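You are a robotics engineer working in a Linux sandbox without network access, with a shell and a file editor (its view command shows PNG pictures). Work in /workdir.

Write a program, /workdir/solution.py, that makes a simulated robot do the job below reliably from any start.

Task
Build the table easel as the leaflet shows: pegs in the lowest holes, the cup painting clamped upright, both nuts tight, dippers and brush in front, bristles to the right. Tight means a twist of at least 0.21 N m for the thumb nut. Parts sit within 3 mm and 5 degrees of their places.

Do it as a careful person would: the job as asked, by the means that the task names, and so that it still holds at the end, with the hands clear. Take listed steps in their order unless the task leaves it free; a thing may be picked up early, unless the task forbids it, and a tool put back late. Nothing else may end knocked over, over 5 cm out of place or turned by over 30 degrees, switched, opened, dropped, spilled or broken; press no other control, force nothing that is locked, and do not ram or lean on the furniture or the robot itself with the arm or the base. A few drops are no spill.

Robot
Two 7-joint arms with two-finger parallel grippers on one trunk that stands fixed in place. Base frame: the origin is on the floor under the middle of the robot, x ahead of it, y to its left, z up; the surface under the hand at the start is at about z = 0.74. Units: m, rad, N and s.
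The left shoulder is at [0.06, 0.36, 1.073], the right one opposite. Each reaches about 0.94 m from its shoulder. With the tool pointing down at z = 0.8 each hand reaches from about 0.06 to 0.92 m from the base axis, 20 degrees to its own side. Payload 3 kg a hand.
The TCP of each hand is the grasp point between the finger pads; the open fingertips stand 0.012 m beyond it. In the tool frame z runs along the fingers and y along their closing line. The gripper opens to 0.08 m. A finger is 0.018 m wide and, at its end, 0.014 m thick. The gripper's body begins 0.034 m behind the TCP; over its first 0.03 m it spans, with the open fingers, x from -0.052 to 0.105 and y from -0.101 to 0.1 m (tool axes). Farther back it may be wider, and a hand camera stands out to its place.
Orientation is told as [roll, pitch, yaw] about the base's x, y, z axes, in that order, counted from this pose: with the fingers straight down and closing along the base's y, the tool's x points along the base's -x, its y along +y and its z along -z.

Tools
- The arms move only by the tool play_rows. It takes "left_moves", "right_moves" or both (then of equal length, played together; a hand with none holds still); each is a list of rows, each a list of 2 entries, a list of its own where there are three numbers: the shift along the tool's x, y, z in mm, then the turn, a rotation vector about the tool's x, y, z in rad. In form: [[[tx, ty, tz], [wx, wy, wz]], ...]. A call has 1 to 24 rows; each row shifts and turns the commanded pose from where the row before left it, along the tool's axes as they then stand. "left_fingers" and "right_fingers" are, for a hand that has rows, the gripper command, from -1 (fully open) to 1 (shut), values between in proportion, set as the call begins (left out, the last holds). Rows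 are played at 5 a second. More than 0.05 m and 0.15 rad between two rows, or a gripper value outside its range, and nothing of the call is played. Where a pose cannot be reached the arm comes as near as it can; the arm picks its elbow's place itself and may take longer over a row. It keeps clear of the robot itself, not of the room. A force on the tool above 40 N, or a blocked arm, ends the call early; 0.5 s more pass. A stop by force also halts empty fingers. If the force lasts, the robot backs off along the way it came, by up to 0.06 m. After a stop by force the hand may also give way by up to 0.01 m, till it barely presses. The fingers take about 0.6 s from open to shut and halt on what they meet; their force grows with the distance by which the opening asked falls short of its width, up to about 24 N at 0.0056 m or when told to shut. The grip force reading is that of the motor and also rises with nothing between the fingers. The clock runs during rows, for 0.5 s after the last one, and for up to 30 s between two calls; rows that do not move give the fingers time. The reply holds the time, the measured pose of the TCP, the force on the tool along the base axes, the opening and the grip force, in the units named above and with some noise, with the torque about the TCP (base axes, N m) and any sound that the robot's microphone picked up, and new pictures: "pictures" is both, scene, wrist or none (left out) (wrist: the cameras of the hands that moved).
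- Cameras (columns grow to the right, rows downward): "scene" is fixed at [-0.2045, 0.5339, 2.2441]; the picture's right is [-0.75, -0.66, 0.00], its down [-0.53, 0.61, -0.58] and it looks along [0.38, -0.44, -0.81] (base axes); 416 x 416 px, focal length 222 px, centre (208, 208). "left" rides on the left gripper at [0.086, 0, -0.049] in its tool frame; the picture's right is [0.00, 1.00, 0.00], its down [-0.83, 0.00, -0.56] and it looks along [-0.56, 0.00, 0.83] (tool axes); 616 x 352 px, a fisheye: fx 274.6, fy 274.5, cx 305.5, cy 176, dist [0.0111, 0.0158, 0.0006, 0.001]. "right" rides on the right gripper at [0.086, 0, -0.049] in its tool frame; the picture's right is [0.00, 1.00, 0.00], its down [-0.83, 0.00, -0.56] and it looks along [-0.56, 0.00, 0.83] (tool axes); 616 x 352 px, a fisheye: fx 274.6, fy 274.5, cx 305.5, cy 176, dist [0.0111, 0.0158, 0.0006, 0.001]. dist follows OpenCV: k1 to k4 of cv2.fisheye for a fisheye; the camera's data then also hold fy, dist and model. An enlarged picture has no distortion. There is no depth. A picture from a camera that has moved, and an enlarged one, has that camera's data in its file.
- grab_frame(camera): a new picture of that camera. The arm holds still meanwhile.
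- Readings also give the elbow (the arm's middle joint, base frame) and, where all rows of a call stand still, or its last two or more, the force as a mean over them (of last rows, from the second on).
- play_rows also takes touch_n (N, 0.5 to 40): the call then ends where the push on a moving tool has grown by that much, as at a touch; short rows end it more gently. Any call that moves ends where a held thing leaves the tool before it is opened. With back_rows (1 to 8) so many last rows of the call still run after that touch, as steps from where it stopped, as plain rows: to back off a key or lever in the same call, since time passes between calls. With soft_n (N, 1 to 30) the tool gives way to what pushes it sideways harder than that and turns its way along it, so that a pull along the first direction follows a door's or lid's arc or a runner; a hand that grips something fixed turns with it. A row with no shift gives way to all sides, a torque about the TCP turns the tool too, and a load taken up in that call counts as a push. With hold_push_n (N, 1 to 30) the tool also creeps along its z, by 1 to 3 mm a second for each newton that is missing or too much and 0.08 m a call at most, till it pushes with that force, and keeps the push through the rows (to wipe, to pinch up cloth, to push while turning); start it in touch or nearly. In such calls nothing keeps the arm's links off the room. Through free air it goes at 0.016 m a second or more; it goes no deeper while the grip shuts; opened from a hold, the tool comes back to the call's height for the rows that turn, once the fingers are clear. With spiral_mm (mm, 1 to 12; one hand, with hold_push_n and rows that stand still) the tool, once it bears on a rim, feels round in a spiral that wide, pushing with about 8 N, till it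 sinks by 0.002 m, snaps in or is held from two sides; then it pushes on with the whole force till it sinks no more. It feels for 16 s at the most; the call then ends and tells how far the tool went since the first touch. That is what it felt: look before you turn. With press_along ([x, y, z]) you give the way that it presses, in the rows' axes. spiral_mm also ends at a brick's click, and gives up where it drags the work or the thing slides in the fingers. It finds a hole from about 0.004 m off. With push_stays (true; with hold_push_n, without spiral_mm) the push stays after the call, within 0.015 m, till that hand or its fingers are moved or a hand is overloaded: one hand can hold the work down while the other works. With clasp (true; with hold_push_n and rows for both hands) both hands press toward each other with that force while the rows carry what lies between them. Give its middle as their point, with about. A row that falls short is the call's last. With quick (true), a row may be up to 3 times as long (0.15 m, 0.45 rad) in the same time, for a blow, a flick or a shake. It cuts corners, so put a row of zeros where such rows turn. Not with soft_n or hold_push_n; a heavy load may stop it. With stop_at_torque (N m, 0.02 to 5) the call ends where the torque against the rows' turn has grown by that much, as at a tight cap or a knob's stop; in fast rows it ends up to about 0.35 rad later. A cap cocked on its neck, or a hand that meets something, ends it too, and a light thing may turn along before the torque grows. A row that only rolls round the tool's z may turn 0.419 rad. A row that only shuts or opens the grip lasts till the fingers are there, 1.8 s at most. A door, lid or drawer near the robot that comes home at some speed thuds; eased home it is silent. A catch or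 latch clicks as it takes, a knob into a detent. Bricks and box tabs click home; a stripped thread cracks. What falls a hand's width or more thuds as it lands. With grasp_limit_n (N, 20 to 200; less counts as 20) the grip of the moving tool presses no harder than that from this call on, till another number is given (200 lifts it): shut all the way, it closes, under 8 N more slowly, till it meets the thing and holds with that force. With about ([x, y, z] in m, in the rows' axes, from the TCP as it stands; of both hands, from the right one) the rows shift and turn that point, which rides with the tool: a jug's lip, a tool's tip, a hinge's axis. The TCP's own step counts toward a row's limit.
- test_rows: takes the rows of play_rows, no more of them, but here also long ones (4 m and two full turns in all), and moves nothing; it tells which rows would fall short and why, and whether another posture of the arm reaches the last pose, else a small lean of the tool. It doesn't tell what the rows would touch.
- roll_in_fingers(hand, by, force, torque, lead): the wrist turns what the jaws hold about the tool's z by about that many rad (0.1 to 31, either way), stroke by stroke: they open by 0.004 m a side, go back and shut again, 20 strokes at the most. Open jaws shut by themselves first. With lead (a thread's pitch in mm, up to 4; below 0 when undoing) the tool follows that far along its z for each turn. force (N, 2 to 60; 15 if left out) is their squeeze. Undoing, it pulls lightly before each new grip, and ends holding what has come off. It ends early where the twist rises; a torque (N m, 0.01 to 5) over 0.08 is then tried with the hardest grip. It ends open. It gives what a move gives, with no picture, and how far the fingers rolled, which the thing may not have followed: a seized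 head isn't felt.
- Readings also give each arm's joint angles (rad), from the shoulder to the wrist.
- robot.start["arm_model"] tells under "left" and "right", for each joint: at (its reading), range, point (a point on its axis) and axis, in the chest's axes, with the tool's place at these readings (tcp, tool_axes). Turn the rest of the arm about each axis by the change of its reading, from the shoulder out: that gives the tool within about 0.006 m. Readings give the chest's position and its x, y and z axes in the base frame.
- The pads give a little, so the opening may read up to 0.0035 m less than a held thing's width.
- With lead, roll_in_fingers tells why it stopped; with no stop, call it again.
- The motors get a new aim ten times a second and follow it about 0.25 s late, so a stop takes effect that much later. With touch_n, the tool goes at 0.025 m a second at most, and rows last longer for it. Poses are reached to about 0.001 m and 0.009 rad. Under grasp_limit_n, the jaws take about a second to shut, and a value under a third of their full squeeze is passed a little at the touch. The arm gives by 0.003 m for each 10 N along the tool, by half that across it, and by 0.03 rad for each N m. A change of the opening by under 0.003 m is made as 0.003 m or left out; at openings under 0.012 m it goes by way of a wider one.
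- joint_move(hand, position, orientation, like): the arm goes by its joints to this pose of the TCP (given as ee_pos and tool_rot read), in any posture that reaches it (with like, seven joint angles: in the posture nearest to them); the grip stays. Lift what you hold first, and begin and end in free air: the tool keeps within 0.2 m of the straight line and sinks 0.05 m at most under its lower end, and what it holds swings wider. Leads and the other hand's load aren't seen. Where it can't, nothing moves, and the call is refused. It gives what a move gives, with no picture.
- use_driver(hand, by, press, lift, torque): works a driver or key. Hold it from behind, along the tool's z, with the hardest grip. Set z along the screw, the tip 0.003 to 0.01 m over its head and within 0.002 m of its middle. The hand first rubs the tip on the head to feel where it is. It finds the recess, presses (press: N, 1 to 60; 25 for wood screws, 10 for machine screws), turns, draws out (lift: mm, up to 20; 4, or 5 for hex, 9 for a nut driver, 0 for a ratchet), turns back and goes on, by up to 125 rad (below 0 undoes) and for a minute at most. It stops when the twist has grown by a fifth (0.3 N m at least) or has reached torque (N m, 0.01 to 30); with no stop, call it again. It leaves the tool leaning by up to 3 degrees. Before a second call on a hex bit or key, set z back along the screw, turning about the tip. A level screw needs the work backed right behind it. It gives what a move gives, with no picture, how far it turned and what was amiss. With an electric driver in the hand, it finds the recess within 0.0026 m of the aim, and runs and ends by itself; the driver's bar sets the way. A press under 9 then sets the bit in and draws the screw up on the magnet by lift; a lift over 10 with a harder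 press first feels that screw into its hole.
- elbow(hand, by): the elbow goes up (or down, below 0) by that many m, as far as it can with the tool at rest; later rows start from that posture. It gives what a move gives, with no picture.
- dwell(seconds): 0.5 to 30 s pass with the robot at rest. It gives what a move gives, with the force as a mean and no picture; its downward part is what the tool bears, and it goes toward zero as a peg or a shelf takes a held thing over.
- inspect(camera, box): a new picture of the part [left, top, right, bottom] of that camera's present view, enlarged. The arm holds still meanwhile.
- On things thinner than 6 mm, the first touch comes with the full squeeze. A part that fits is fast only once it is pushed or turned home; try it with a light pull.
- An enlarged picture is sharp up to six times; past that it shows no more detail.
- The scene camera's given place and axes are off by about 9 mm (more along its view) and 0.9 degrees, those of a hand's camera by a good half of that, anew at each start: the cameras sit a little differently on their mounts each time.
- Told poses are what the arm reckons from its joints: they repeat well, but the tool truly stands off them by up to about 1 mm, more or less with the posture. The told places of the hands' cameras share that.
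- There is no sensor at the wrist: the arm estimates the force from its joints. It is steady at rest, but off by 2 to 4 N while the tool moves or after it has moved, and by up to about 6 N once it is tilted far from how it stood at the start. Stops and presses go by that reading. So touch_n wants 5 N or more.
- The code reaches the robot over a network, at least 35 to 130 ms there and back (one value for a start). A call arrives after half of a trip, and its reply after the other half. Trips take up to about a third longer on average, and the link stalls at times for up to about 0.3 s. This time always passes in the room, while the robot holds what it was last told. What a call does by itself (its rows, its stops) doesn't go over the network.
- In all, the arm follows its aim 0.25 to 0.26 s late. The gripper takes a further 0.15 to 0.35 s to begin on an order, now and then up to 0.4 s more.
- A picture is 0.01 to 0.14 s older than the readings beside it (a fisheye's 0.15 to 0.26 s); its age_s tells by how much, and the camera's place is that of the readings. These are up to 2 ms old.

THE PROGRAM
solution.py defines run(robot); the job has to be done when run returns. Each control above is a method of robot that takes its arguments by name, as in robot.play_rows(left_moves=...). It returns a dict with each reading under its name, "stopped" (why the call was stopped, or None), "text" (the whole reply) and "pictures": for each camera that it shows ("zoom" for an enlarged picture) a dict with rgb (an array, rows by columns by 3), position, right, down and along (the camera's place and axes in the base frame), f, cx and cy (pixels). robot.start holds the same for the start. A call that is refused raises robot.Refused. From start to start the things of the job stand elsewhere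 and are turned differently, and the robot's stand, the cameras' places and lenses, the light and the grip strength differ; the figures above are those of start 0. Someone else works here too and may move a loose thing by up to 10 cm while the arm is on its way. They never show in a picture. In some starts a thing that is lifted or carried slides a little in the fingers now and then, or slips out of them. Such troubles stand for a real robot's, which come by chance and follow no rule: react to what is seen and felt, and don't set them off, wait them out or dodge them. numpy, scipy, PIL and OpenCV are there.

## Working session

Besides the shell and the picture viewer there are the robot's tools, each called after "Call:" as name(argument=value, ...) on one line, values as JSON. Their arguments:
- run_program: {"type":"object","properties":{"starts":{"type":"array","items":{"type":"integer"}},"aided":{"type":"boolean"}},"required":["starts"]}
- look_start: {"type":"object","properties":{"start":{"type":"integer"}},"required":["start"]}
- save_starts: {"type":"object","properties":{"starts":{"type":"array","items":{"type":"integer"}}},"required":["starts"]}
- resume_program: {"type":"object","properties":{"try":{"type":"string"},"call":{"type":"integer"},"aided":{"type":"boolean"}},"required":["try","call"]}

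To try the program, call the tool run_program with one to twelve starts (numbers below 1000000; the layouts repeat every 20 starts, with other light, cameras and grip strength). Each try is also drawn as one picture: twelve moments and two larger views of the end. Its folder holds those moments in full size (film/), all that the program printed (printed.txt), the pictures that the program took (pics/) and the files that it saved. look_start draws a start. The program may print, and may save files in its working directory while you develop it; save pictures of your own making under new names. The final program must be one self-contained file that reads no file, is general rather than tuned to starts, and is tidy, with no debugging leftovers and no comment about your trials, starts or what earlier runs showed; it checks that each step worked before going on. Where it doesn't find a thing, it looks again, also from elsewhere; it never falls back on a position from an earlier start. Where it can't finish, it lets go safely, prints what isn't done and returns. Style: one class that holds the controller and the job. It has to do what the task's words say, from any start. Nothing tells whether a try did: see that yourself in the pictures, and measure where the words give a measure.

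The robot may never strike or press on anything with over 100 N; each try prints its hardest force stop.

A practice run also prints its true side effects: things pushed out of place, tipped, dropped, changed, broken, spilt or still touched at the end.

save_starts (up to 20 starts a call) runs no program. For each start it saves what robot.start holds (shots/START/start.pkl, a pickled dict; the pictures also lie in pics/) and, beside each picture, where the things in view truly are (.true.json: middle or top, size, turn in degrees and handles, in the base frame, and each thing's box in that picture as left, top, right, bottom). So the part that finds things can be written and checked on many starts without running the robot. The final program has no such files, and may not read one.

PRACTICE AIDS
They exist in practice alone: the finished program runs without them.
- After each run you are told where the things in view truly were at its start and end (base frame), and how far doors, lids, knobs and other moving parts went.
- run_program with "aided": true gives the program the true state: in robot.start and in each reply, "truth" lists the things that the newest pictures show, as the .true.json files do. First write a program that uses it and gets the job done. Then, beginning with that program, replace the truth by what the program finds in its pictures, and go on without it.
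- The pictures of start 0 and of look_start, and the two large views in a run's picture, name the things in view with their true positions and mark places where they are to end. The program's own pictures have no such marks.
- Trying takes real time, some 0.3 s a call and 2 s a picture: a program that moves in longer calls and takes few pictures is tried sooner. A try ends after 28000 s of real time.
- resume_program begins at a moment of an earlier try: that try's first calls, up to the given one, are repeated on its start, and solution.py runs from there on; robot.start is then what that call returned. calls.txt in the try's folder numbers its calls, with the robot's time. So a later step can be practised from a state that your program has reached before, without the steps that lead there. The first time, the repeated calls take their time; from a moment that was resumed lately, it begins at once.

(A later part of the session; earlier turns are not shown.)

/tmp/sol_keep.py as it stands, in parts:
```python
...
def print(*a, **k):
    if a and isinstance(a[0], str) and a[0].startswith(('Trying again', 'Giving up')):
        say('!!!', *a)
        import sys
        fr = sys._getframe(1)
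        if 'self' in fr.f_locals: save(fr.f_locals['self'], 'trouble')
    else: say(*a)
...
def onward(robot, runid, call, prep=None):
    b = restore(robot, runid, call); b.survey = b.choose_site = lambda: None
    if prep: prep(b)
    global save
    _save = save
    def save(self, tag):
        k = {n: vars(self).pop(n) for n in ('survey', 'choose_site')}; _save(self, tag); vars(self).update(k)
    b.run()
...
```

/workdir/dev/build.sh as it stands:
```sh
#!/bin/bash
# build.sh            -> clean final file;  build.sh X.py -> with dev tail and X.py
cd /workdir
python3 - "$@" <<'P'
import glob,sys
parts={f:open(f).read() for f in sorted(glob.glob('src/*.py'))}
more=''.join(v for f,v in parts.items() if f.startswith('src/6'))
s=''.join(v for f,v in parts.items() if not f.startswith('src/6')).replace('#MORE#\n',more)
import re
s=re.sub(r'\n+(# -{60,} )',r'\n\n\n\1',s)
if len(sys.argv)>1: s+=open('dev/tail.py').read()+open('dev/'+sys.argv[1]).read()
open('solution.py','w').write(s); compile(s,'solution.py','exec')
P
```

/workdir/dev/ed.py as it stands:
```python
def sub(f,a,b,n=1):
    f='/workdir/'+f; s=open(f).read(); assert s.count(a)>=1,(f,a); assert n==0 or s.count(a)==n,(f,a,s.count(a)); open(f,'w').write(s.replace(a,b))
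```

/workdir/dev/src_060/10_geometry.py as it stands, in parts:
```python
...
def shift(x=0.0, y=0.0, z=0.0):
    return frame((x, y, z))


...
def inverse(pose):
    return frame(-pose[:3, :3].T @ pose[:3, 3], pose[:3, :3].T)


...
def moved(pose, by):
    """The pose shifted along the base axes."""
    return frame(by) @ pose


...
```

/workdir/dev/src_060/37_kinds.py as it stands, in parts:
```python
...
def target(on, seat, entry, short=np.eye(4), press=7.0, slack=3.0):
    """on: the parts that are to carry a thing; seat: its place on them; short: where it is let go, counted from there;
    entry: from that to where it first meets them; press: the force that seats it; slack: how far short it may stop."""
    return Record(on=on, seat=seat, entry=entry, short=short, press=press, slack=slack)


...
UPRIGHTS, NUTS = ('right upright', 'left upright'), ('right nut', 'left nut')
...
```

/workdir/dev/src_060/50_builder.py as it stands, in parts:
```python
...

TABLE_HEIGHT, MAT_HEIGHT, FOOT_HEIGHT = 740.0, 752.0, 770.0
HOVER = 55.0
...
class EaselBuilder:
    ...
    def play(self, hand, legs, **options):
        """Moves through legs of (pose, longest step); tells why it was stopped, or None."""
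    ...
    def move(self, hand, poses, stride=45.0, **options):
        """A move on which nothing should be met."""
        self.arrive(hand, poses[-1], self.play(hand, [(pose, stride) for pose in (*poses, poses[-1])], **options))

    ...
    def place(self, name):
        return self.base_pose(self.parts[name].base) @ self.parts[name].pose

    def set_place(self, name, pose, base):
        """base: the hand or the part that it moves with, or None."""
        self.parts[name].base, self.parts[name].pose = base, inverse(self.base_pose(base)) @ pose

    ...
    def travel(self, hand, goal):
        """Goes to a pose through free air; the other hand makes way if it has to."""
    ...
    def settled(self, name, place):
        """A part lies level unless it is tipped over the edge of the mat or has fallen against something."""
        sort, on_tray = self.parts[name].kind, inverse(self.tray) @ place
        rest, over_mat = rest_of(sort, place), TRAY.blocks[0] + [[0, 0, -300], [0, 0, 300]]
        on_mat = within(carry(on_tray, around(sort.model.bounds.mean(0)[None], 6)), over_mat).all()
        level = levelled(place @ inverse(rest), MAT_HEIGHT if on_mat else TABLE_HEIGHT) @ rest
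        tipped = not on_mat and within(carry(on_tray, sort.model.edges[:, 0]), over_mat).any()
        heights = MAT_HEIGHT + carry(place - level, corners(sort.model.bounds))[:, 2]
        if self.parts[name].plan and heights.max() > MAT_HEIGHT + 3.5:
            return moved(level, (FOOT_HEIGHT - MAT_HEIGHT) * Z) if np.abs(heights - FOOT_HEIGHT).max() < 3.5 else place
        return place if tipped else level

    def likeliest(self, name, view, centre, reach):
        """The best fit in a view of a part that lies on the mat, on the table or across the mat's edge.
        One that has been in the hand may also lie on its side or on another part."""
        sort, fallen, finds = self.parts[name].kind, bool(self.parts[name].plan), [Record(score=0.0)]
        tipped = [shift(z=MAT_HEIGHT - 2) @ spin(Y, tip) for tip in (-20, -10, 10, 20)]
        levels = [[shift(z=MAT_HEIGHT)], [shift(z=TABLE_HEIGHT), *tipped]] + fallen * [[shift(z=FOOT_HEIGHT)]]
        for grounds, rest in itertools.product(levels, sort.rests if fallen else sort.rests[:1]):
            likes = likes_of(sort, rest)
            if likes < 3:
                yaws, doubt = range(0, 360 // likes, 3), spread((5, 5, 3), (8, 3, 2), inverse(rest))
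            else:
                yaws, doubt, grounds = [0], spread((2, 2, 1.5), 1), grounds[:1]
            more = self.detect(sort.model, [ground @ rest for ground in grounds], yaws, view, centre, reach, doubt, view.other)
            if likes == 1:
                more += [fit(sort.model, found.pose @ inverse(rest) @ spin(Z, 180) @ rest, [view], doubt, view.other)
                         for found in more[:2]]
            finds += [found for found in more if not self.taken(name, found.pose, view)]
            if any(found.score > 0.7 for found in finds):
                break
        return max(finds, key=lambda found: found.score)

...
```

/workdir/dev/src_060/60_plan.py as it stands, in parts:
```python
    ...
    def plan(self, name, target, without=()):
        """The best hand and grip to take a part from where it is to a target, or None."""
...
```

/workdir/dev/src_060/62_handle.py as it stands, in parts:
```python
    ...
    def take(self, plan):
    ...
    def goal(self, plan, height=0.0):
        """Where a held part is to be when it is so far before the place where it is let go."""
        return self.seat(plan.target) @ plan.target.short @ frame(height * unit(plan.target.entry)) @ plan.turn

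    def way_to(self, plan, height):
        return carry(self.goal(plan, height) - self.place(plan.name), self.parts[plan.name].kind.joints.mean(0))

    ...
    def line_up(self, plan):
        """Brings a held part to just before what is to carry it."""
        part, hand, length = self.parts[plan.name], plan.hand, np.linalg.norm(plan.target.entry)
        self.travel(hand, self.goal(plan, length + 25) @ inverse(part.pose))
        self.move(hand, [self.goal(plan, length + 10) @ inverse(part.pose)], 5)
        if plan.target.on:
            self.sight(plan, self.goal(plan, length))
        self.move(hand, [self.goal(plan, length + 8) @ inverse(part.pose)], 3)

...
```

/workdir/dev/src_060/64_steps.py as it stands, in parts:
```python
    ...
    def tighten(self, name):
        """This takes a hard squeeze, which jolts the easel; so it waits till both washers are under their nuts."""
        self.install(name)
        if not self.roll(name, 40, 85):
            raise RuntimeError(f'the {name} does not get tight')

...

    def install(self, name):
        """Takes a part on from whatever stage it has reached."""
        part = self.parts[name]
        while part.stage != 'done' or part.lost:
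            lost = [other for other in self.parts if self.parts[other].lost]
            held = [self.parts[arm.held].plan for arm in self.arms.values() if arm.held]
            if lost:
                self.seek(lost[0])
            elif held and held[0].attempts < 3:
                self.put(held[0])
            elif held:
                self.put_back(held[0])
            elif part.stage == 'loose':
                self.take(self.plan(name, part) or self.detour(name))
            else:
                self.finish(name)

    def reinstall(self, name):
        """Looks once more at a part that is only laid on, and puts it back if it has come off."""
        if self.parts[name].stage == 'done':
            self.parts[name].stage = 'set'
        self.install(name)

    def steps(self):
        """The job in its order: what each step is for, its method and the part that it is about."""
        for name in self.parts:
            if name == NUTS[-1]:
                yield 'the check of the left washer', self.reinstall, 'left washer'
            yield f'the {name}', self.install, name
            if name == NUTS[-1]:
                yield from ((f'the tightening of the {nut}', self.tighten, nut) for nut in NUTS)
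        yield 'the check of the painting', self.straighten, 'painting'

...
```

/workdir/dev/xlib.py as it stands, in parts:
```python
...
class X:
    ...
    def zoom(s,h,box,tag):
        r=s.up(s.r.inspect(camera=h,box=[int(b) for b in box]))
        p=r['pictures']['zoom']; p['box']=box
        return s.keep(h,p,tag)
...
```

```bash
cd /workdir; ls pics start0 start0/pics runs | head -80; grep -l "thud" runs/0{40,42,47,53,60}*/log.txt | while read f; do echo $f; grep -n "thud" $f | cut -c1-160; done
```

```text
pics:

runs:
002_start1
003_start0
004_start0
005_start0
006_start3
007_start0
008_start0
009_start0
010_start16
011_start16
012_start3
013_start3
014_start3
015_start3
016_start3
017_start3
018_start3
019_start3
020_start3
021_start3
022_start3
023_start3
024_start3
025_start3
026_start3
027_start3
028_start3
029_start3
030_start3
031_start3
032_start3
033_start3
034_start3
035_start3
036_start3
037_start13
037_start5
038_start13
039_start13
039_start20
039_start22
039_start36
039_start5
039_start9
040_start42
040_start44
040_start46
040_start47
040_start48
040_start50
040_start51
040_start52
040_start54
040_start55
040_start57
040_start58
041_start102
041_start114
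041_start42
041_start47
041_start54
041_start62
041_start67
041_start74
041_start82
041_start94
042_start119
042_start120
042_start121
042_start122
042_start123
042_start125
042_start129
042_start130
042_start131
042_start132
042_start133
runs/042_start129/log.txt
586:[350]    >> joint_move heard: thud
runs/047_start169/log.txt
651:[381]    >> roll_in_fingers heard: thud
runs/060_start221/log.txt
666:[387]    >> roll_in_fingers heard: thudgrep: runs/053*/log.txt: No such file or directory
```

```bash
cd /workdir; ls start0/pics start0; ls runs/002_start1 runs/003_start0 runs/003_start0/pics | head -60; ls /tmp/*.png | head -30; cat runs/060_start221/printed.txt | tail -5 | cut -c1-300
```

```text
start0:
pics

start0/pics:
000_left.json
000_left.png
000_right.json
000_right.png
000_scene.json
000_scene.png
runs/002_start1:
pics

runs/003_start0:
calls.txt
film
film.png
pics
printed.txt
solution.py

runs/003_start0/pics:
000_left.json
000_left.png
000_right.json
000_right.png
000_scene.json
000_scene.png
001_left.json
001_left.png
002_zoom.json
002_zoom.png
004_left.json
004_left.png
006_zoom.json
006_zoom.png
007_zoom.json
007_zoom.png
/tmp/a.png
/tmp/b.png
/tmp/m0.png
/tmp/m10.png
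/tmp/m15.png
/tmp/m5.png
[489] !!! Trying again: the left washer was not found.
[517] !!! Trying again: the left washer was not found.
[541] !!! Trying again: the left washer was not found.
[573] !!! Trying again: the left washer was not found.
[603] !!! Giving up: the left washer was not found. Not done: the check of the left washer, the left nut, the tightening of the right nut, the tightening of the left nut, the right dipper, the left dipper, the brush, the check of the painting.
```

```bash
cd /workdir; d=runs/047_start169; cat $d/printed.txt | cut -c1-200 | head -5; awk '/^\[3(7[5-9]|8[0-9])\]/' $d/log.txt | cut -c1-200 | head -40; grep -h "roll_in" runs/060_start221/calls.txt | cut -c1-200;  grep -h "roll_in" runs/047_start169/calls.txt | cut -c1-200
```

```text
[450] !!! Trying again: the left dipper is not where it was.
[518] The easel is built.
[375]    went [(683, 0, 1041), (410, -403, 1123)] right tcp [ 410. -404. 1122.] tw -38 lean 0.00 elbow [ -65. -345. 1374.] side -1 q [-0.12 -0.65 -0.    2.55  0.    1.24 -0.12] t 662.9 dq 0.0
[376]    went [(497, 182, 1128), (747, 37, 1044)] left tcp [ 746.   37. 1044.] tw 41 lean 0.01 elbow [ 308.  239. 1247.] side -4 q [ 0.47  0.75 -0.05  1.02  0.03  1.36 -0.09] t 666.5 dq 0.05
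[377]    fit v76 NUT share 0.84 score 0.81 n 128 change [-1.47  1.59  1.43  0.92  0.37 -0.  ]
[377]    obs right nut [746.48  37.94 992.8 ] [-0.04 -0.28 30.45]
[378]    play left {'left_fingers': 0.0} to [ 746.48   37.94 1011.63] err [ 0.22 -0.34 -0.63] [1.84 1.77 0.05] F [-1.1  1.4 -1.2] w 39.6
[379]    >> roll_in_fingers fingers rolled: 17.0
[379]    >> roll_in_fingers strokes: 7
[380]    play left {'left_fingers': 0.0} to [ 746.48   37.94 1008.93] err [ 0.22 -0.24 -0.13] [-0.26 -1.91 -0.09] F [-1.7  0.1 -0.3] w 39.3
[381]    >> roll_in_fingers heard: thud
[381]    >> roll_in_fingers fingers rolled: 17.0
[381]    >> roll_in_fingers strokes: 7
[382]    play left {'left_fingers': 0.0} to [ 746.48   37.94 1006.22] err [ 0.22  0.16 -0.72] [-0.98  5.28 -0.  ] F [-0.8  2.5  0.2] w 39.0
[383]    >> roll_in_fingers fingers rolled: 3.176
[383]    >> roll_in_fingers strokes: 3
[383]    >> roll_in_fingers stopped: the twist at the wrist rose to the torque asked for
[383]    STOP the twist at the wrist rose to the torque asked for
[384]    play left {} to [ 746.7   38.1 1039.1] err [-0.2 -0.3 -0.3] [ 2. -0.  0.] F [-2.8 -0.6 -1.1] w 42.5
[384]    gap [3.79 3.19 2.27] off [ 0.  0. -0.]
[385]    went [(746, 38, 1039), (724, 124, 1150)] left tcp [ 724.  125. 1150.] tw -12 lean 0.16 elbow [ 255.  303. 1329.] side 2 q [ 0.26  0.41  0.05  1.32  0.14  1.3  -1.03] t 832.0 dq 0.03
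[386]    fingers left 80.0 79.60000000000001 0.0 F [-1.2  0.9 -0.2]
[387]    fit v77 NUT share 0.76 score 0.74 n 130 change [ 2.19  4.05  3.33  1.25 -0.1   0.  ]
[387]    fit v77 UPRIGHT share 0.00 score 0.00 n 0 change [0. 0. 0. 0. 0. 0.]
[387]    obs right nut [747.4   38.05 986.66] [ 0.34 -0.22 30.46]
[387]    obs right upright [747.93  37.45 756.63] [-0.09 -0.26 30.46]
[387]   off seat [0.88 0.41 0.03 0.44 0.03 0.  ]
[387] === STATE right nut robot time 833.2 real 1411
[387] TAKE left nut left 2.9 [706.1  -86.11 769.76] [  0. -15.  15.] opening 40
[389]    went [(724, 124, 1150), (635, -49, 970)] left tcp [693. -90. 823.] tw 98 lean 0.21 elbow [ 299.  169. 1187.] side 0 q [ 0.69  0.96 -0.06  1.29 -0.24  0.75  1.09] t 839.1 dq 0.02
387 746.4 s roll_in_fingers
389 808.8 s roll_in_fingers
379 732.9 s roll_in_fingers
381 799.9 s roll_in_fingers
383 827.7 s roll_in_fingers
415 940.4 s roll_in_fingers
417 1006.2 s roll_in_fingers
419 1071.0 s roll_in_fingers
421 1108.0 s roll_in_fingers
```

```bash
cd /workdir; python3 -c "
from PIL import Image
import glob
for f in sorted(glob.glob('runs/003_start0/pics/*zoom.png')): print(f, Image.open(f).size)
"; cat runs/003_start0/calls.txt
```

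```text
runs/003_start0/pics/002_zoom.png (616, 616)
runs/003_start0/pics/006_zoom.png (616, 616)
runs/003_start0/pics/007_zoom.png (616, 616)
1 2.4 s play_rows
2 2.5 s inspect
3 3.6 s dwell
4 5.0 s play_rows
5 5.2 s inspect
6 5.3 s inspect
```

View /workdir/runs/003_start0/pics/002_zoom.png

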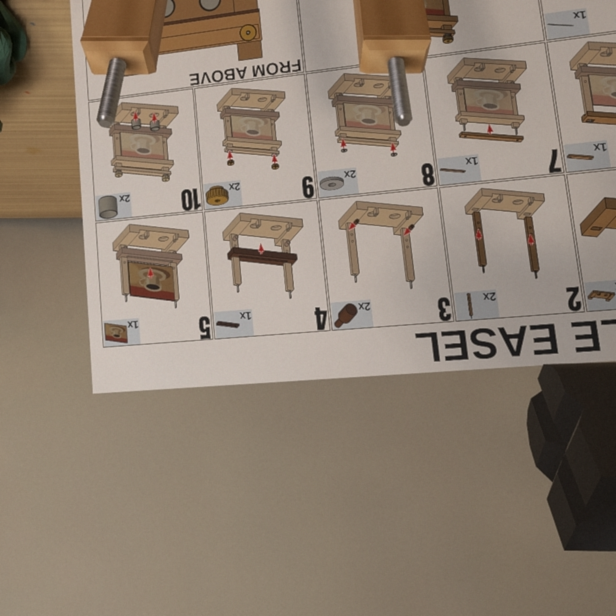

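```bash
cd /workdir; python3 - <<'P'
exec(open('/workdir/dev/ed.py').read())
sub('src/62_handle.py','''        """Brings a held part to just before what is to carry it."""
        part, hand, length = self.parts[plan.name], plan.hand, np.linalg.norm(plan.target.entry)
        self.travel(hand, self.goal(plan, length + 25) @ inverse(part.pose))
        self.move(hand, [self.goal(plan, length + 10) @ inverse(part.pose)], 5)
''','''        """Brings a held part to just before what is to carry it. If it touches sooner, it hangs that much lower."""
        part, hand, length = self.parts[plan.name], plan.hand, np.linalg.norm(plan.target.entry)
        self.travel(hand, self.goal(plan, length + 25) @ inverse(part.pose))
        if self.play(hand, [(self.goal(plan, length + 10) @ inverse(part.pose), 3)] * 2, touch_n=10):
            self.set_place(plan.name, moved(self.place(plan.name), self.way_to(plan, length)), hand)
            raise RuntimeError(f'the {plan.name} has slid in the fingers')
''')
sub('src/64_steps.py','''    def install(self, name):
        """Takes a part on from whatever stage it has reached."""
        part = self.parts[name]
        while part.stage != 'done' or part.lost:
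''','''    def install(self, name, stage='done'):
        """Takes a part on from whatever stage it has reached. A nut that has come off may have let its washer off, too."""
        part = self.parts[name]
        while part.stage not in (stage, 'done') or part.lost:
''')
sub('src/64_steps.py','''            elif part.stage == 'loose':
                self.take(''','''            elif part.stage == 'loose':
                if name in NUTS and part.plan:
                    self.reinstall(name.replace('nut', 'washer'))
                self.take(''')
sub('src/64_steps.py','''        """The job in its order: what each step is for, its method and the part that it is about."""
        for name in self.parts:
            if name == NUTS[-1]:
                yield 'the check of the left washer', self.reinstall, 'left washer'
            yield f'the {name}', self.install, name
''','''        """The job in its order: what each step is for, its method and the part that it is about.
        Turning a nut shakes the easel, so both nuts are set on their studs before either is turned."""
        for name in self.parts:
            if name == NUTS[0]:
                yield from ((f'the setting on of the {nut}', self.install, nut, 'set') for nut in NUTS)
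            yield f'the {name}', self.install, name
''')
sub('src/64_steps.py','''it waits till both washers are under their nuts.''','''it waits till both nuts are on their threads.''')
sub('src/50_builder.py','TABLE_HEIGHT, MAT_HEIGHT, FOOT_HEIGHT = 740.0, 752.0, 770.0','TABLE_HEIGHT, MAT_HEIGHT, FOOT_HEIGHTS = 740.0, 752.0, (770.0, 782.0)')
sub('src/50_builder.py','''            return moved(level, (FOOT_HEIGHT - MAT_HEIGHT) * Z) if np.abs(heights - FOOT_HEIGHT).max() < 3.5 else place
''','''            return next((moved(level, (top - MAT_HEIGHT) * Z) for top in FOOT_HEIGHTS if np.abs(heights - top).max() < 3.5), place)
''')
sub('src/50_builder.py','fallen * [[shift(z=FOOT_HEIGHT)]]','fallen * [[shift(z=top)] for top in FOOT_HEIGHTS]')
P
grep -n "FOOT_HEIGHT" src/*.py dev/*.py | grep -v sol_ ; cat dev/e1.py dev/d2.py dev/x.py; cat src/31_search.py; awk '{ if (length($0) > m) m = length($0) } END { print m }' src/*.py
```

```text
src/50_builder.py:5:TABLE_HEIGHT, MAT_HEIGHT, FOOT_HEIGHTS = 740.0, 752.0, (770.0, 782.0)
src/50_builder.py:414:            return next((moved(level, (top - MAT_HEIGHT) * Z) for top in FOOT_HEIGHTS if np.abs(heights - top).max() < 3.5), place)
src/50_builder.py:422:        levels = [[shift(z=MAT_HEIGHT)], [shift(z=TABLE_HEIGHT), *tipped]] + fallen * [[shift(z=top)] for top in FOOT_HEIGHTS]
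def run(robot):
    b = restore(robot, '058_start146', 141); arm = b.arms['right']
    p = b.plan('left nut', b.parts['left nut']); goal = p.tool @ shift(z=-HOVER)
    poses, joints = b.route('right', goal)
    b.move('right', [poses[1]], 30)
    q = np.array(b.readings['right_joint angles']); say('actual', q, 'model', joints[1])
    tools = forward(arm, np.linspace(q, joints[2], 12))[0]
    for t, g in zip(tools, b.free_room('right', tools, b.obstacles())): say(t[:3, 3], round(g))
def run(robot):
    rng = np.random.default_rng(int(np.asarray(robot.start['pictures']['left']['rgb'], np.int64).sum()))
    side = lambda: ('right ', 'left ')[rng.integers(2)]
    drops = {side() + 'upright', 'left nut', 'right dipper', 'left dipper'}
    say('drops', drops)
    b = EaselBuilder(Proxy(robot)); _follow = EaselBuilder.follow
    def follow(self, hand, poses, joints):
        arm = self.arms[hand]
        if arm.held not in drops: return _follow(self, hand, poses, joints)
        drops.remove(arm.held)
        lengths = np.r_[0, np.cumsum(np.linalg.norm(np.diff(poses[:, :3, 3], axis=0), axis=1))]
        at = rng.uniform(0.03, 0.5) * lengths[-1]; k = int(np.searchsorted(lengths, at)); u = (at - lengths[k - 1]) / (lengths[k] - lengths[k - 1])
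        q = joints[k - 1] + u * (joints[k] - joints[k - 1])
        if k == 1:
            p = poses[0] + u * (poses[1] - poses[0]); self.move(hand, [p], 30)
        else:
            p = forward(arm, q[None])[0][0]
            _follow(self, hand, np.array([*poses[:k], p, p]), np.array([*joints[:k], q, q]))
        say('DROP', arm.held, show(self.place(arm.held)), 'tray', show(inverse(self.tray) @ self.place(arm.held)))
        self.set_fingers(hand, self.opening(hand) + 10); self.call('dwell', seconds=1.5); self.set_fingers(hand, 0)
        say('did not fall'); raise RuntimeError('test')
    EaselBuilder.follow = follow
    _finish = EaselBuilder.finish
    def finish(self, name):
        if name == 'left nut': self.parts[name].stage = 'done'
        else: _finish(self, name)
    EaselBuilder.finish = finish
    global TRIES; TRIES = 5
    b.survey(); b.choose_site()
    for name in ('foot', *UPRIGHTS, 'left nut', 'right dipper', 'left dipper'):
        part = b.parts[name]
        try: b.persist(b.install, name)
        except RuntimeError as e:
            say('FAILED', name, e); save(b, 'failed')
            if name == 'foot': break
            try: b.persist(b.withdraw)
            except RuntimeError: break
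            part.lost, part.stage = False, 'done'
            if name.endswith('upright'): b.parts['left nut'].stage = 'done'
    say('END')
def run(robot): whole(robot)


def edge_maps(view, low, size, cell, height, slack):
    """Seen from above on a level at that height: where edges of each of 8 directions run."""
    grid = np.stack(np.broadcast_arrays(*np.meshgrid(*(low[i] + cell * np.arange(size[i]) for i in (0, 1)),
                                                     indexing='ij'), height), -1)
    pixels = project(view, carry(inverse(view.camera), grid))
    plan = cv2.GaussianBlur(sample(view.image, pixels), (0, 0), 0.7)
    dx, dy = np.gradient(plan, axis=(0, 1))
    cosine, sine = (dx * dx - dy * dy).sum(2), 2 * (dx * dy).sum(2)
    power = np.hypot(cosine, sine) + (0.6 * view.grain) ** 2
    seen, maps = in_picture(view, pixels), []
    for twice in np.arange(8) * np.pi / 4:
        match = np.clip(-(cosine * np.cos(twice) + sine * np.sin(twice)) / power, 0, 1) ** 3
        match = cv2.dilate(match.astype(np.float32), np.ones((slack, slack)))
        maps.append(np.where(seen, match - 0.5 * cv2.blur(match, (15, 15)), 0.15).astype(np.float32))
    return maps


def search(model, rest, yaws, view, centre, reach, count=6):
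    """Likely poses of a model that lies as `rest`, turned by one of the yaws, within reach (x, y) of centre."""
    radius = np.linalg.norm(carry(rest, corners(model.bounds))[:, :2], axis=1).max()
    cell = 2.0 if radius > 60 else 0.8
    rim, span = int(radius / cell) + 2, (np.broadcast_to(reach, 2) / cell).astype(int) * 2
    low, maps = centre[:2] - (span / 2 + rim) * cell, {}
    best, best_yaw = np.zeros(span // 2, np.float32), np.zeros(span // 2)
    for yaw in yaws:
        pose = spin(Z, yaw) @ rest
        points, tangents = seen_edges(model, carry(inverse(moved(pose, centre * (1, 1, 0))), view.camera[:3, 3]))
        points, tangents = carry(pose, points), tangents @ pose[:3, :3].T
        level = np.flatnonzero(np.abs(tangents[:, 2]) < 0.5)
        along = np.abs(tangents[level] @ pose[:3, 1]) > 0.7
        level = np.hstack([group[::len(group) // 80 + 1] for group in (level[along], level[~along])])
        total = np.zeros_like(best)
        for (x, y, z), tangent in zip(points[level], tangents[level]):
            layer = round(z / (2 * cell)) * 2 * cell
            if layer not in maps:
                maps[layer] = edge_maps(view, low, span + 2 * rim, cell, layer, 3)
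            i, j = rim + round(x / cell), rim + round(y / cell)
            direction = round(np.arctan2(tangent[1], tangent[0]) * 8 / np.pi) % 8
            total += maps[layer][direction][i:i + span[0]:2, j:j + span[1]:2]
        total /= max(len(level), 1)
        best_yaw[total > best] = yaw
        best = np.maximum(best, total)
    peaks = np.argwhere(best == cv2.dilate(best, np.ones((5, 5))))
    peaks = peaks[np.argsort(-best[tuple(peaks.T)])[:count]]
    return [shift(*(low + (rim + 2 * peak) * cell)) @ spin(Z, best_yaw[tuple(peak)]) @ rest for peak in peaks]
131
```

```bash
cd /workdir; cat > dev/e1.py <<'P'
def run(robot): onward(robot, '060_start231', 89)
P
dev/build.sh e1.py
```

```text
(no output)
```

Call:
resume_program(try="060_start231", call=89)

```text
start 231: the program ran to its end; ended at 1304 s after 474 calls; force stops 0; side effects: none; picture: runs/061_start231/film.png
truly, at the start (base frame, m): easel foot middle [0.793, -0.036, 0.771], turned -1.0 degrees; easel upright middle [0.88, 0.397, 0.877], turned -90.0 degrees; ledge peg middle [0.808, -0.164, 0.768], turned -90.0 degrees; thick washer middle [0.808, -0.294, 0.763], turned -90.0 degrees; small steel dipper middle [0.723, -0.294, 0.767], turned -90.0 degrees; easel upright middle [0.88, 0.297, 0.877], turned -90.0 degrees; ledge peg middle [0.808, -0.224, 0.768], turned -90.0 degrees; thick washer middle [0.808, -0.354, 0.763], turned -90.0 degrees; small steel dipper middle [0.723, -0.354, 0.767], turned -90.0 degrees; dark easel ledge middle [0.647, 0.254, 0.763], turned 9.0 degrees; small cup painting middle [0.893, -0.263, 0.817], turned -90.0 degrees; easel clamp bar middle [0.74, 0.454, 0.761], turned -89.0 degrees; easel head rail middle [0.813, 0.331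, 0.758], turned -90.0 degrees; black study brush middle [0.643, -0.254, 0.768], turned -90.0 degrees; thumb nut middle [0.706, -0.156, 0.76], turned 26.0 degrees; thumb nut middle [0.718, -0.241, 0.76], turned -99.0 degrees
truly, at the end (base frame, m): easel foot middle [0.678, 0.028, 0.771], turned -60.0 degrees; easel upright middle [0.658, 0.132, 0.877], turned 120.0 degrees; ledge peg middle [0.752, -0.044, 0.801], turned -59.0 degrees; thick washer middle [0.758, -0.041, 0.984], turned -67.0 degrees; small steel dipper middle [0.632, 0.048, 0.773], turned -45.0 degrees; easel upright middle [0.758, -0.041, 0.877], turned -60.0 degrees; ledge peg middle [0.651, 0.128, 0.8], turned -60.0 degrees; thick washer middle [0.659, 0.132, 0.984], turned -42.0 degrees; small steel dipper middle [0.673, -0.021, 0.773], turned -60.0 degrees; dark easel ledge middle [0.699, 0.041, 0.818], turned -60.0 degrees; small cup painting middle [0.693, 0.038, 0.876], turned -60.0 degrees; easel clamp bar middle [0.701, 0.041, 0.944], turned -60.0 degrees; easel head rail middle [0.708, 0.046, 0.977], turned -60.0 degrees; black study brush middle [0.621, -0.007, 0.79], turned -60.0 degrees; thumb nut middle [0.658, 0.132, 0.994], turned 46.0 degrees; thumb nut middle [0.758, -0.041, 0.994], turned -26.0 degrees
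[100] !!! Trying again: the left upright has slid in the fingers.
[412] !!! Trying again: the right nut stopped 5 mm short.
[561] The easel is built.
```

```bash
cd /workdir; d=runs/061_start231; awk '/^\[(9[6-9]|10[0-9]|11[0-9])\]/' $d/log.txt | cut -c1-200 | head -50; echo ......; awk '/^\[(39[0-9]|4[0-3][0-9])\]/' $d/log.txt | cut -c1-200 | grep -v "went\|>> play_rows" | head -90
```

```text
[96]    play left {} to [879.09 397.02 991.98] err [-0.09  0.28 -0.68] [ 0.61  2.34 -2.92] F [ 2.2 -0.1 -1.5] w 22.8
[96] PUT left upright
[99]    went [(719, 390, 1070), (657, 132, 1070)] left tcp [ 656.  133. 1007.] tw -100 lean 0.43 elbow [ 319.  309. 1265.] side 7 q [ 0.17  0.69  0.06  1.24  0.42  1.74 -2.43] t 200.7 dq 0.01
[100]    >> play_rows stopped in row 3 (left hand): the force on the tool changed by as much as was asked; the commanded pose now lies on the row's line, as far along as the tool got
[100]    STOP stopped in row 3 (left hand): the force on the tool changed by as much as was asked; the commanded pose now lies on the row's line, as far along as the tool got
[100]    play left {'touch_n': 10} to [657.44 131.82 991.64] err [ 0.16  0.38 15.26] [5.65 0.58 3.74] F [ 3.1 -0.9 -0.1] w 22.8
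[100] !!! Trying again: the left upright has slid in the fingers.
[100] === STATE trouble robot time 202.0 real 175
[100] PUT left upright
[101]    went [(658, 132, 1007), (657, 133, 1032)] left tcp [ 657.  132. 1032.] tw -100 lean 0.43 elbow [ 318.  311. 1267.] side 9 q [ 0.17  0.68  0.07  1.19  0.42  1.79 -2.41] t 202.9 dq 0.01
[102]    play left {'touch_n': 10} to [ 657.48  132.65 1016.9 ] err [0.32 0.05 0.8 ] [-1.46  0.58 -2.41] F [ 1.7 -1.6  1.4] w 22.8
[102]    gap [14.19  8.62  4.08] off [ 0.44 -0.02 36.8 ]
[105]    went [(693, -154, 1006), (585, 26, 970)] right tcp [641.  68. 849.] tw -6 lean 0.48 elbow [ 290. -225. 1261.] side 9 q [ 0.48  0.71  0.17  1.75  1.2   0.37 -1.81] t 210.4 dq 0.19
[106]    fit v27 UPRIGHT share 0.81 score 0.78 n 132 change [21.4  -1.2   1.51 -0.09 -5.58 -0.01]
[106]    fit v27 FOOT share 0.98 score 0.95 n 213 change [-1.56 -0.36  1.02 -0.01  0.08  0.15]
[106]    obs left upright [639.45 122.22 793.63] [  -0.12   -5.31 -149.76]
[106]    obs foot [677.03  27.54 752.14] [-0.05 -0.06 30.08]
[106]    gap [0.72 2.28 0.48] off [-20.03   0.73  37.57]
[109]    went [(512, -27, 849), (474, 23, 850)] right tcp [592. 131. 851.] tw -88 lean 0.50 elbow [ 172. -102. 1238.] side 75 q [ 1.34  0.83 -0.65  1.81 -0.54  0.2   1.47] t 222.0 dq 0.49
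[110]    fit v28 UPRIGHT share 0.77 score 0.74 n 135 change [ 0.57 -1.39  0.48  0.1  -0.08 -0.45]
[110]    fit v28 FOOT share 0.90 score 0.89 n 216 change [-0.63 -0.33  0.37  0.06  0.04 -0.02]
[110]    obs left upright [639.47 123.18 793.78] [  -0.15   -5.38 -149.85]
[110]    obs foot [676.78  27.16 752.28] [-0.03 -0.05 30.09]
[110]    gap [0.44 0.47 0.28] off [-19.1    1.77  37.55]
[110]    INHAND left upright [ 0.56 -0.92 -0.53  0.17 -5.47 -0.09]
[111]    play left {} to [ 656.37  130.78 1015.12] err [0.33 0.42 0.88] [-3.25 -0.7  -0.2 ] F [ 1.7 -1.2  0.6] w 22.8
[112]    slide left {} by [-0.48  0.16 -4.88] left [0.02 0.16 0.92] F [ 1.3 -0.9  0.4] w 22.8
[113]    slide left {'touch_n': 6} by [ 0.03  0.16 -8.08] left [ 0.53  0.26 -0.68] F [ 0.6 -0.7 -0.1] w 22.8
[114]    >> play_rows stopped in row 23 (left hand): the force on the tool changed by as much as was asked; the commanded pose now lies on the row's line, as far along as the tool got
[114]    STOP stopped in row 23 (left hand): the force on the tool changed by as much as was asked; the commanded pose now lies on the row's line, as far along as the tool got
[114]    slide left {'touch_n': 26} by [  0.96   0.48 -36.68] left [ -2.04  -0.02 -14.98] F [ 2.4 -1.8  1. ] w 23.0
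[115]    fingers left 40 40.0 0.1 F [ 2.9 -1.7  0.4]
[116]    slide left {} by [-3.74  0.12 51.01] left [-0.34  0.52  1.31] F [ 1.8 -0.7  2. ] w 40.0
[116]    gap [4.66 3.74 2.41] off [0. 0. 0.]
[118]    went [(654, 131, 1070), (658, 220, 1007)] left tcp [ 658.  220. 1007.] tw -35 lean 0.18 elbow [ 213.  333. 1360.] side -1 q [ 0.16  0.24  0.03  1.93  0.22  0.94 -1.51] t 238.8 dq 0.01
[119]    fingers left 80.0 80.0 0.1 F [-0.3 -0.5  0.4]
......
[390]    play right {} to [ 716.35 -239.66  800.02] err [-0.05  0.06  0.18] [ 3.51 -5.03 -3.6 ] F [ 1.   1.9 -2.9] w 27.0
[390] PUT right nut
[394]    play right {'touch_n': 10} to [ 756.88  -42.   1028.44] err [-0.28 -0.6  -0.24] [ 1.88  0.28 -2.81] F [-1.1  1.2 -1.1] w 27.0
[395]    fit v73 NUT share 0.95 score 0.91 n 81 change [-0.43  0.32  1.09  0.19 -0.25 -0.03]
[395]    fit v73 UPRIGHT share 0.54 score 0.42 n 42 change [ 1.78 -0.08  0.18  0.05  1.02 -0.01]
[395]    obs right nut [ 757.81  -41.87 1010.06] [-0.26 -0.35 30.48]
[395]    obs right upright [760.23 -40.89 757.04] [-0.07  0.54 30.36]
[395]    gap [2.02 1.19 0.93] off [-5.    0.08 22.98]
[397]    fit v74 NUT share 0.70 score 0.69 n 46 change [ 1.68  0.28 -0.69  0.27 -0.38 -0.04]
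[397]    fit v74 UPRIGHT share 0.56 score 0.52 n 53 change [-0.6  -0.69  1.46  0.27  0.16  0.03]
[397]    obs right nut [ 758.59  -41.69 1009.13] [-0.25 -0.31 30.47]
[397]    obs right upright [759.82 -41.23 757.36] [-0.03  0.59 30.36]
[397]    gap [0.46 0.52 0.53] off [-3.89  0.1  21.74]
[400]    fit v75 NUT share 0.81 score 0.79 n 50 change [-1.46 -0.51 -0.05  0.04  0.32 -0.  ]
[400]    fit v75 UPRIGHT share 0.63 score 0.57 n 47 change [-0.76 -0.59  0.02  0.46 -0.61 -0.24]
[400]    obs right nut [ 758.7   -41.39 1009.15] [-0.22 -0.34 30.46]
[400]    obs right upright [759.91 -41.41 757.33] [ 0.11  0.32 30.36]
[400]    gap [0.43 0.4  0.52] off [-2.42  1.12 21.81]
[400]    INHAND right nut [-0.57 -0.03  0.69 -0.04 -0.19  0.05]
[401]    play right {} to [ 759.5   -42.23 1027.4 ] err [-0.5  -0.57 -0.3 ] [-6.08  0.59 -7.98] F [ 0.5  0.4 -1.7] w 27.0
[402]    slide right {} by [ 0.53  0.49 -3.7 ] left [-0.17 -0.41 -0.2 ] F [ 1.  -1.6 -0.1] w 27.0
[403]    STOP stopped in row 10 (right hand): the force on the tool changed by as much as was asked; the commanded pose now lies on the row's line, as far along as the tool got
[403]    slide right {'touch_n': 6} by [-0.22 -0.42 -9.2 ] left [-0.12  0.08 -3.2 ] F [0.5 2.1 1.9] w 27.0
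[404]    slide right {} by [-1.19 -0.56  5.81] left [ 0.21 -0.36  0.11] F [ 0.   0.8 -2. ] w 27.0
[405]    STOP stopped in row 9 (right hand): the force on the tool changed by as much as was asked; the commanded pose now lies on the row's line, as far along as the tool got
[405]    slide right {'touch_n': 6} by [ 0.16 -0.37 -8.89] left [ 0.36 -0.47 -3.29] F [-2.2  1.2  1.3] w 27.0
[406]    slide right {} by [2.65 0.85 5.69] left [ 0.55  0.55 -0.01] F [ 0.  -0.8 -2.6] w 27.0
[407]    STOP stopped in row 10 (right hand): the force on the tool changed by as much as was asked; the commanded pose now lies on the row's line, as far along as the tool got
[407]    slide right {'touch_n': 6} by [ 0.5   0.54 -9.01] left [-0.6   0.24 -3.51] F [1.2 0.1 1.3] w 27.0
[408]    slide right {} by [-1.01 -1.53  5.5 ] left [-0.01  0.47 -0.  ] F [ 0.3  0.8 -2.5] w 27.0
[409]    STOP stopped in row 10 (right hand): the force on the tool changed by as much as was asked; the commanded pose now lies on the row's line, as far along as the tool got
[409]    slide right {'touch_n': 6} by [-0.06  0.46 -9.  ] left [-0.26  0.36 -3.3 ] F [-0.1 -0.7  0.2] w 27.0
[410]    slide right {} by [-1.53  2.62  5.7 ] left [ 0.57 -0.58  0.  ] F [-0.5  2.4 -0.9] w 27.0
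[411]    STOP stopped in row 10 (right hand): the force on the tool changed by as much as was asked; the commanded pose now lies on the row's line, as far along as the tool got
[411]    slide right {'touch_n': 6} by [ 0.52 -0.59 -9.  ] left [-0.88 -0.19 -3.3 ] F [1.5 2.1 0.1] w 27.0
[412]    slide right {} by [-0.13 -1.3  11.7 ] left [ 0.77 -0.2   0.4 ] F [ 0.1  0.8 -3.6] w 26.6
[412] !!! Trying again: the right nut stopped 5 mm short.
[412] === STATE trouble robot time 764.0 real 941
[412] PUT right nut
[414]    play right {'touch_n': 10} to [ 759.51  -42.22 1029.4 ] err [ 0.79 -0.18  0.9 ] [ 4.7  -0.43 -1.21] F [ 0.2  0.7 -0.9] w 26.6
[415]    fit v76 NUT share 0.96 score 0.92 n 78 change [-1.79  0.31  1.44  0.01  0.17 -0.  ]
[415]    fit v76 UPRIGHT share 0.77 score 0.64 n 34 change [ 0.54  1.24  0.   -0.22  0.31  0.  ]
[415]    obs right nut [ 761.21  -41.89 1012.46] [-0.17  0.41 30.36]
[415]    obs right upright [759.69 -40.88 757.33] [-0.22  0.37 30.36]
[415]    gap [3.26 1.86 1.14] off [-0.83 -2.61 25.12]
[418]    fit v77 NUT share 0.65 score 0.61 n 58 change [ 1.5   2.02 -0.79  0.15 -0.96 -0.06]
[418]    fit v77 UPRIGHT share 0.87 score 0.69 n 34 change [-0.82  0.1  -0.   -0.05 -0.66  0.  ]
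[418]    obs right nut [ 762.4   -41.23 1011.51] [-0.16  0.11 30.35]
[418]    obs right upright [758.96 -41.27 757.33] [-0.24 -0.2  30.36]
[418]    gap [0.5  0.51 0.91] off [ 3.87 -2.77 24.16]
[421]    fit v78 NUT share 0.82 score 0.80 n 61 change [ 0.24  0.73 -1.38  0.24 -0.54 -0.08]
[421]    fit v78 UPRIGHT share 0.77 score 0.64 n 47 change [ 0.53 -0.62  0.    0.05 -0.25  0.2 ]
[421]    obs right nut [ 762.46  -40.73 1011.32] [-0.11 -0.06 30.32]
[421]    obs right upright [759.15 -41.26 757.33] [-0.26 -0.22 30.37]
[421]    gap [0.37 0.5  0.83] off [ 4.11 -2.38 23.97]
[421]    INHAND right nut [-0.49  0.19 -0.27 -0.05 -0.24  0.05]
[422]    play right {} to [ 755.4   -42.22 1027.  ] err [0.3  0.52 0.9 ] [ 5.05  0.77 -0.52] F [-1.6  0.5 -1.2] w 26.6
[423]    slide right {} by [-0.31 -0.43 -4.9 ] left [-0.51  0.57  0.4 ] F [ 1.1 -0.6 -0.3] w 26.6
[424]    slide right {'touch_n': 6} by [-0.46  0.55 -8.6 ] left [ 0.74  0.55 -1.  ] F [ 0.9  0.  -0.6] w 26.6
[425]    STOP stopped in row 10 (right hand): the force on the tool changed by as much as was asked; the commanded pose now lies on the row's line, as far along as the tool got
[425]    slide right {'touch_n': 7.0} by [ 0.78  0.53 -8.5 ] left [-0.12 -0.17 -4.3 ] F [-0.4  1.2  2.1] w 26.6
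[426]    fingers right 40 39.6 0.0 F [-0.3  1.1  1.6]
[427]    slide right {} by [-0.29 -0.16 33.2 ] left [-0.09 -0.26  0.  ] F [ 0.2  1.4 -1.3] w 39.6
[427]   off seat [ 0.2   0.14  4.8  -0.07  0.04  0.01]
[427] === STATE right nut robot time 785.0 real 992
[427] TAKE left nut right 2.0 [ 704.41 -156.88  769.76] [  0. -15.  15.] opening 40
[431]    fingers right 80.0 79.60000000000001 0.0 F [-1.3  1.5 -0.5]
[432]    fit v79 NUT share 0.89 score 0.85 n 129 change [-1.93  0.87  2.19 -0.07  1.1   0.  ]
[432]    obs left nut [ 706.33 -155.63  752.25] [-0.05  0.57 15.  ]
[433]    play right {'right_fingers': 0.0} to [ 697.52 -157.94  799.09] err [-0.92 -0.66 -0.19] [-0.6   3.43  1.51] F [-0.3  1.   2.8] w 39.6
[434]    play right {'touch_n': 7} to [ 704.74 -156.03  770.03] err [-1.04 -0.17  0.67] [-0.6   3.43  1.51] F [-2.2  1.2  0.9] w 39.6
[435]    fingers right 0 26.8 35.1 F [-2.2  1.   0.8]
[436]    play right {} to [ 704.74 -156.03  800.03] err [-1.04 -0.17  0.07] [-0.6   3.43  1.51] F [ 0.2  1.4 -3. ] w 26.8
[436] PUT left nut
```

View /workdir/runs/061_start231/film.png

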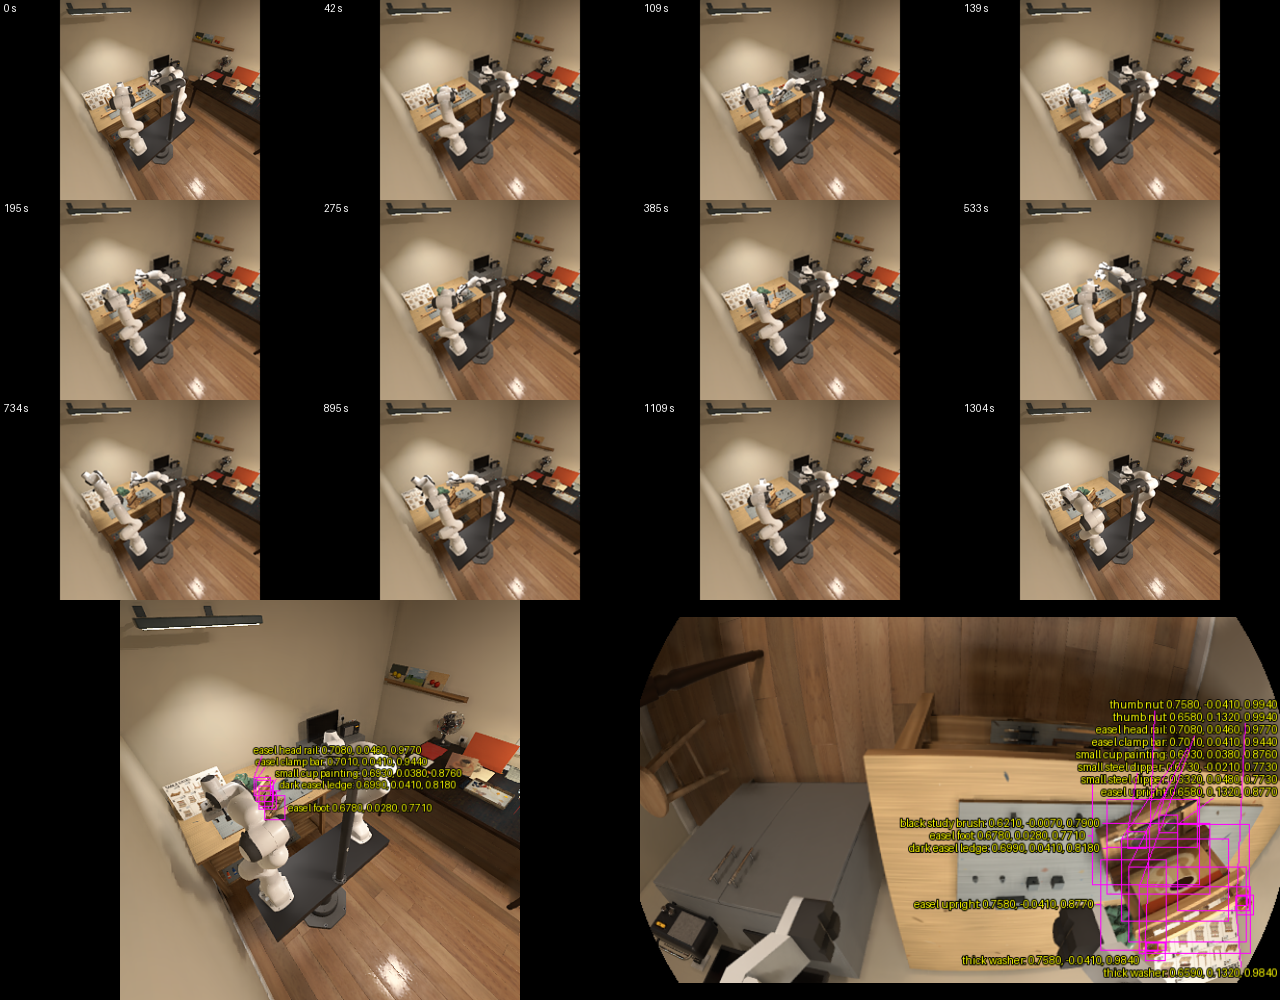

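```bash
cd /workdir; ls runs/060_start221/state_0{3,4}*; cat > dev/e1.py <<'P'
def run(robot):
    if robot.start['time_s'] > 800: steps(robot, '060_start221', 400, ['left washer'])
    else: onward(robot, '060_start221', 359)
P
dev/build.sh e1.py
```

```text
runs/060_start221/state_0310.pkl
runs/060_start221/state_0335.pkl
runs/060_start221/state_0359.pkl
runs/060_start221/state_0393.pkl
runs/060_start221/state_0400.pkl
runs/060_start221/state_0437.pkl
runs/060_start221/state_0463.pkl
runs/060_start221/state_0489.pkl
```

Call:
resume_program(try="060_start221", call=400)

```text
start 221: the program ran to its end; ended at 904 s after 54 calls; force stops 0; side effects: none; picture: runs/062_start221/film.png
truly, at the start (base frame, m): easel foot middle [0.748, -0.046, 0.771], turned 25.0 degrees; easel upright middle [0.91, 0.336, 0.877], turned -95.0 degrees; ledge peg middle [0.788, -0.215, 0.768], turned -95.0 degrees; thick washer middle [0.776, -0.345, 0.763], turned -95.0 degrees; small steel dipper middle [0.692, -0.337, 0.767], turned -95.0 degrees; easel upright middle [0.901, 0.237, 0.877], turned -95.0 degrees; ledge peg middle [0.783, -0.275, 0.768], turned -95.0 degrees; thick washer middle [0.771, -0.404, 0.763], turned -95.0 degrees; small steel dipper middle [0.686, -0.397, 0.767], turned -95.0 degrees; dark easel ledge middle [0.639, 0.301, 0.763], turned 94.0 degrees; small cup painting middle [0.863, -0.322, 0.817], turned -95.0 degrees; easel clamp bar middle [0.754, 0.33, 0.761], turned 75.0 degrees; easel head rail middle [0.837, 0.277, 0.758], turned -95.0 degrees; black study brush middle [0.615, -0.291, 0.768], turned -95.0 degrees; thumb nut middle [0.703, -0.208, 0.76], turned -95.0 degrees; thumb nut middle [0.697, -0.268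, 0.76], turned -95.0 degrees
truly, at the end (base frame, m): easel foot middle [0.679, 0.007, 0.771], turned -66.0 degrees; easel upright middle [0.669, 0.112, 0.877], turned -66.0 degrees; ledge peg middle [0.745, -0.073, 0.801], turned -65.0 degrees; thick washer middle [0.75, -0.072, 0.984], turned -66.0 degrees; small steel dipper middle [0.692, -0.337, 0.767], turned -95.0 degrees; easel upright middle [0.751, -0.071, 0.877], turned -66.0 degrees; ledge peg middle [0.663, 0.109, 0.801], turned -66.0 degrees; thick washer middle [0.669, 0.112, 0.984], turned -36.0 degrees; small steel dipper middle [0.686, -0.397, 0.767], turned -95.0 degrees; dark easel ledge middle [0.701, 0.016, 0.818], turned -66.0 degrees; small cup painting middle [0.694, 0.013, 0.876], turned -66.0 degrees; easel clamp bar middle [0.702, 0.017, 0.943], turned -66.0 degrees; easel head rail middle [0.71, 0.021, 0.977], turned -66.0 degrees; black study brush middle [0.615, -0.291, 0.768], turned -95.0 degrees; thumb nut middle [0.75, -0.071, 0.995], turned 175.0 degrees; thumb nut middle [0.697, -0.268, 0.76], turned -95.0 degrees
```

```bash
cd /workdir; python3 - <<'P'
exec(open('/workdir/dev/ed.py').read())
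sub('src/50_builder.py','''            return next((moved(level, (top - MAT_HEIGHT) * Z) for top in FOOT_HEIGHTS if np.abs(heights - top).max() < 3.5), place)
''','''            top = min(FOOT_HEIGHTS, key=lambda top: abs(heights.mean() - top))
            return moved(level, (top - MAT_HEIGHT) * Z) if np.abs(heights - top).max() < 3.5 else place
''')
P
dev/build.sh; python3 -m pyflakes solution.py 2>&1 | head; wc -l solution.py; head -30 solution.py; grep -n "open(\|pickle\|DEV\|TODO" solution.py; cp solution.py dev/sol_063.py; rm -rf dev/src_063; cp -r src dev/src_063; cat /tmp/t1.py
```

```text
python3.13: No module named pyflakes
1778 solution.py
import contextlib
import functools
import itertools
from types import SimpleNamespace as Record

import cv2
import numpy as np
from scipy.linalg import block_diag, eigh
from scipy.ndimage import maximum_filter1d
from scipy.optimize import least_squares
from scipy.spatial.transform import Rotation

X, Y, Z = np.eye(3)


# ---------------------------------------------------------------- poses (4 x 4, mm)

def frame(position=(0, 0, 0), turn=(0, 0, 0)):
    """A pose from a position and a rotation vector or matrix."""
    pose = np.eye(4)
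    pose[:3, :3] = turn if np.ndim(turn) == 2 else Rotation.from_rotvec(turn).as_matrix()
    pose[:3, 3] = position
    return pose


def shift(x=0.0, y=0.0, z=0.0):
    return frame((x, y, z))


def spin(axis, degrees):
import sys
exec(open('/workdir/dev/fake.py').read())
for s in eval(sys.argv[1]):
    b=fake(s);t=time.time();b.choose_site();site=b.parts['foot'].seat;t=time.time()-t
    out=dry(b,site)
    print(s,show(inverse(b.tray)@site),'t%.0f'%t,' '.join(f"{p.hand[0]}{p.cost:.0f}" if p else 'NONE' for p in out.values()),flush=True)
```

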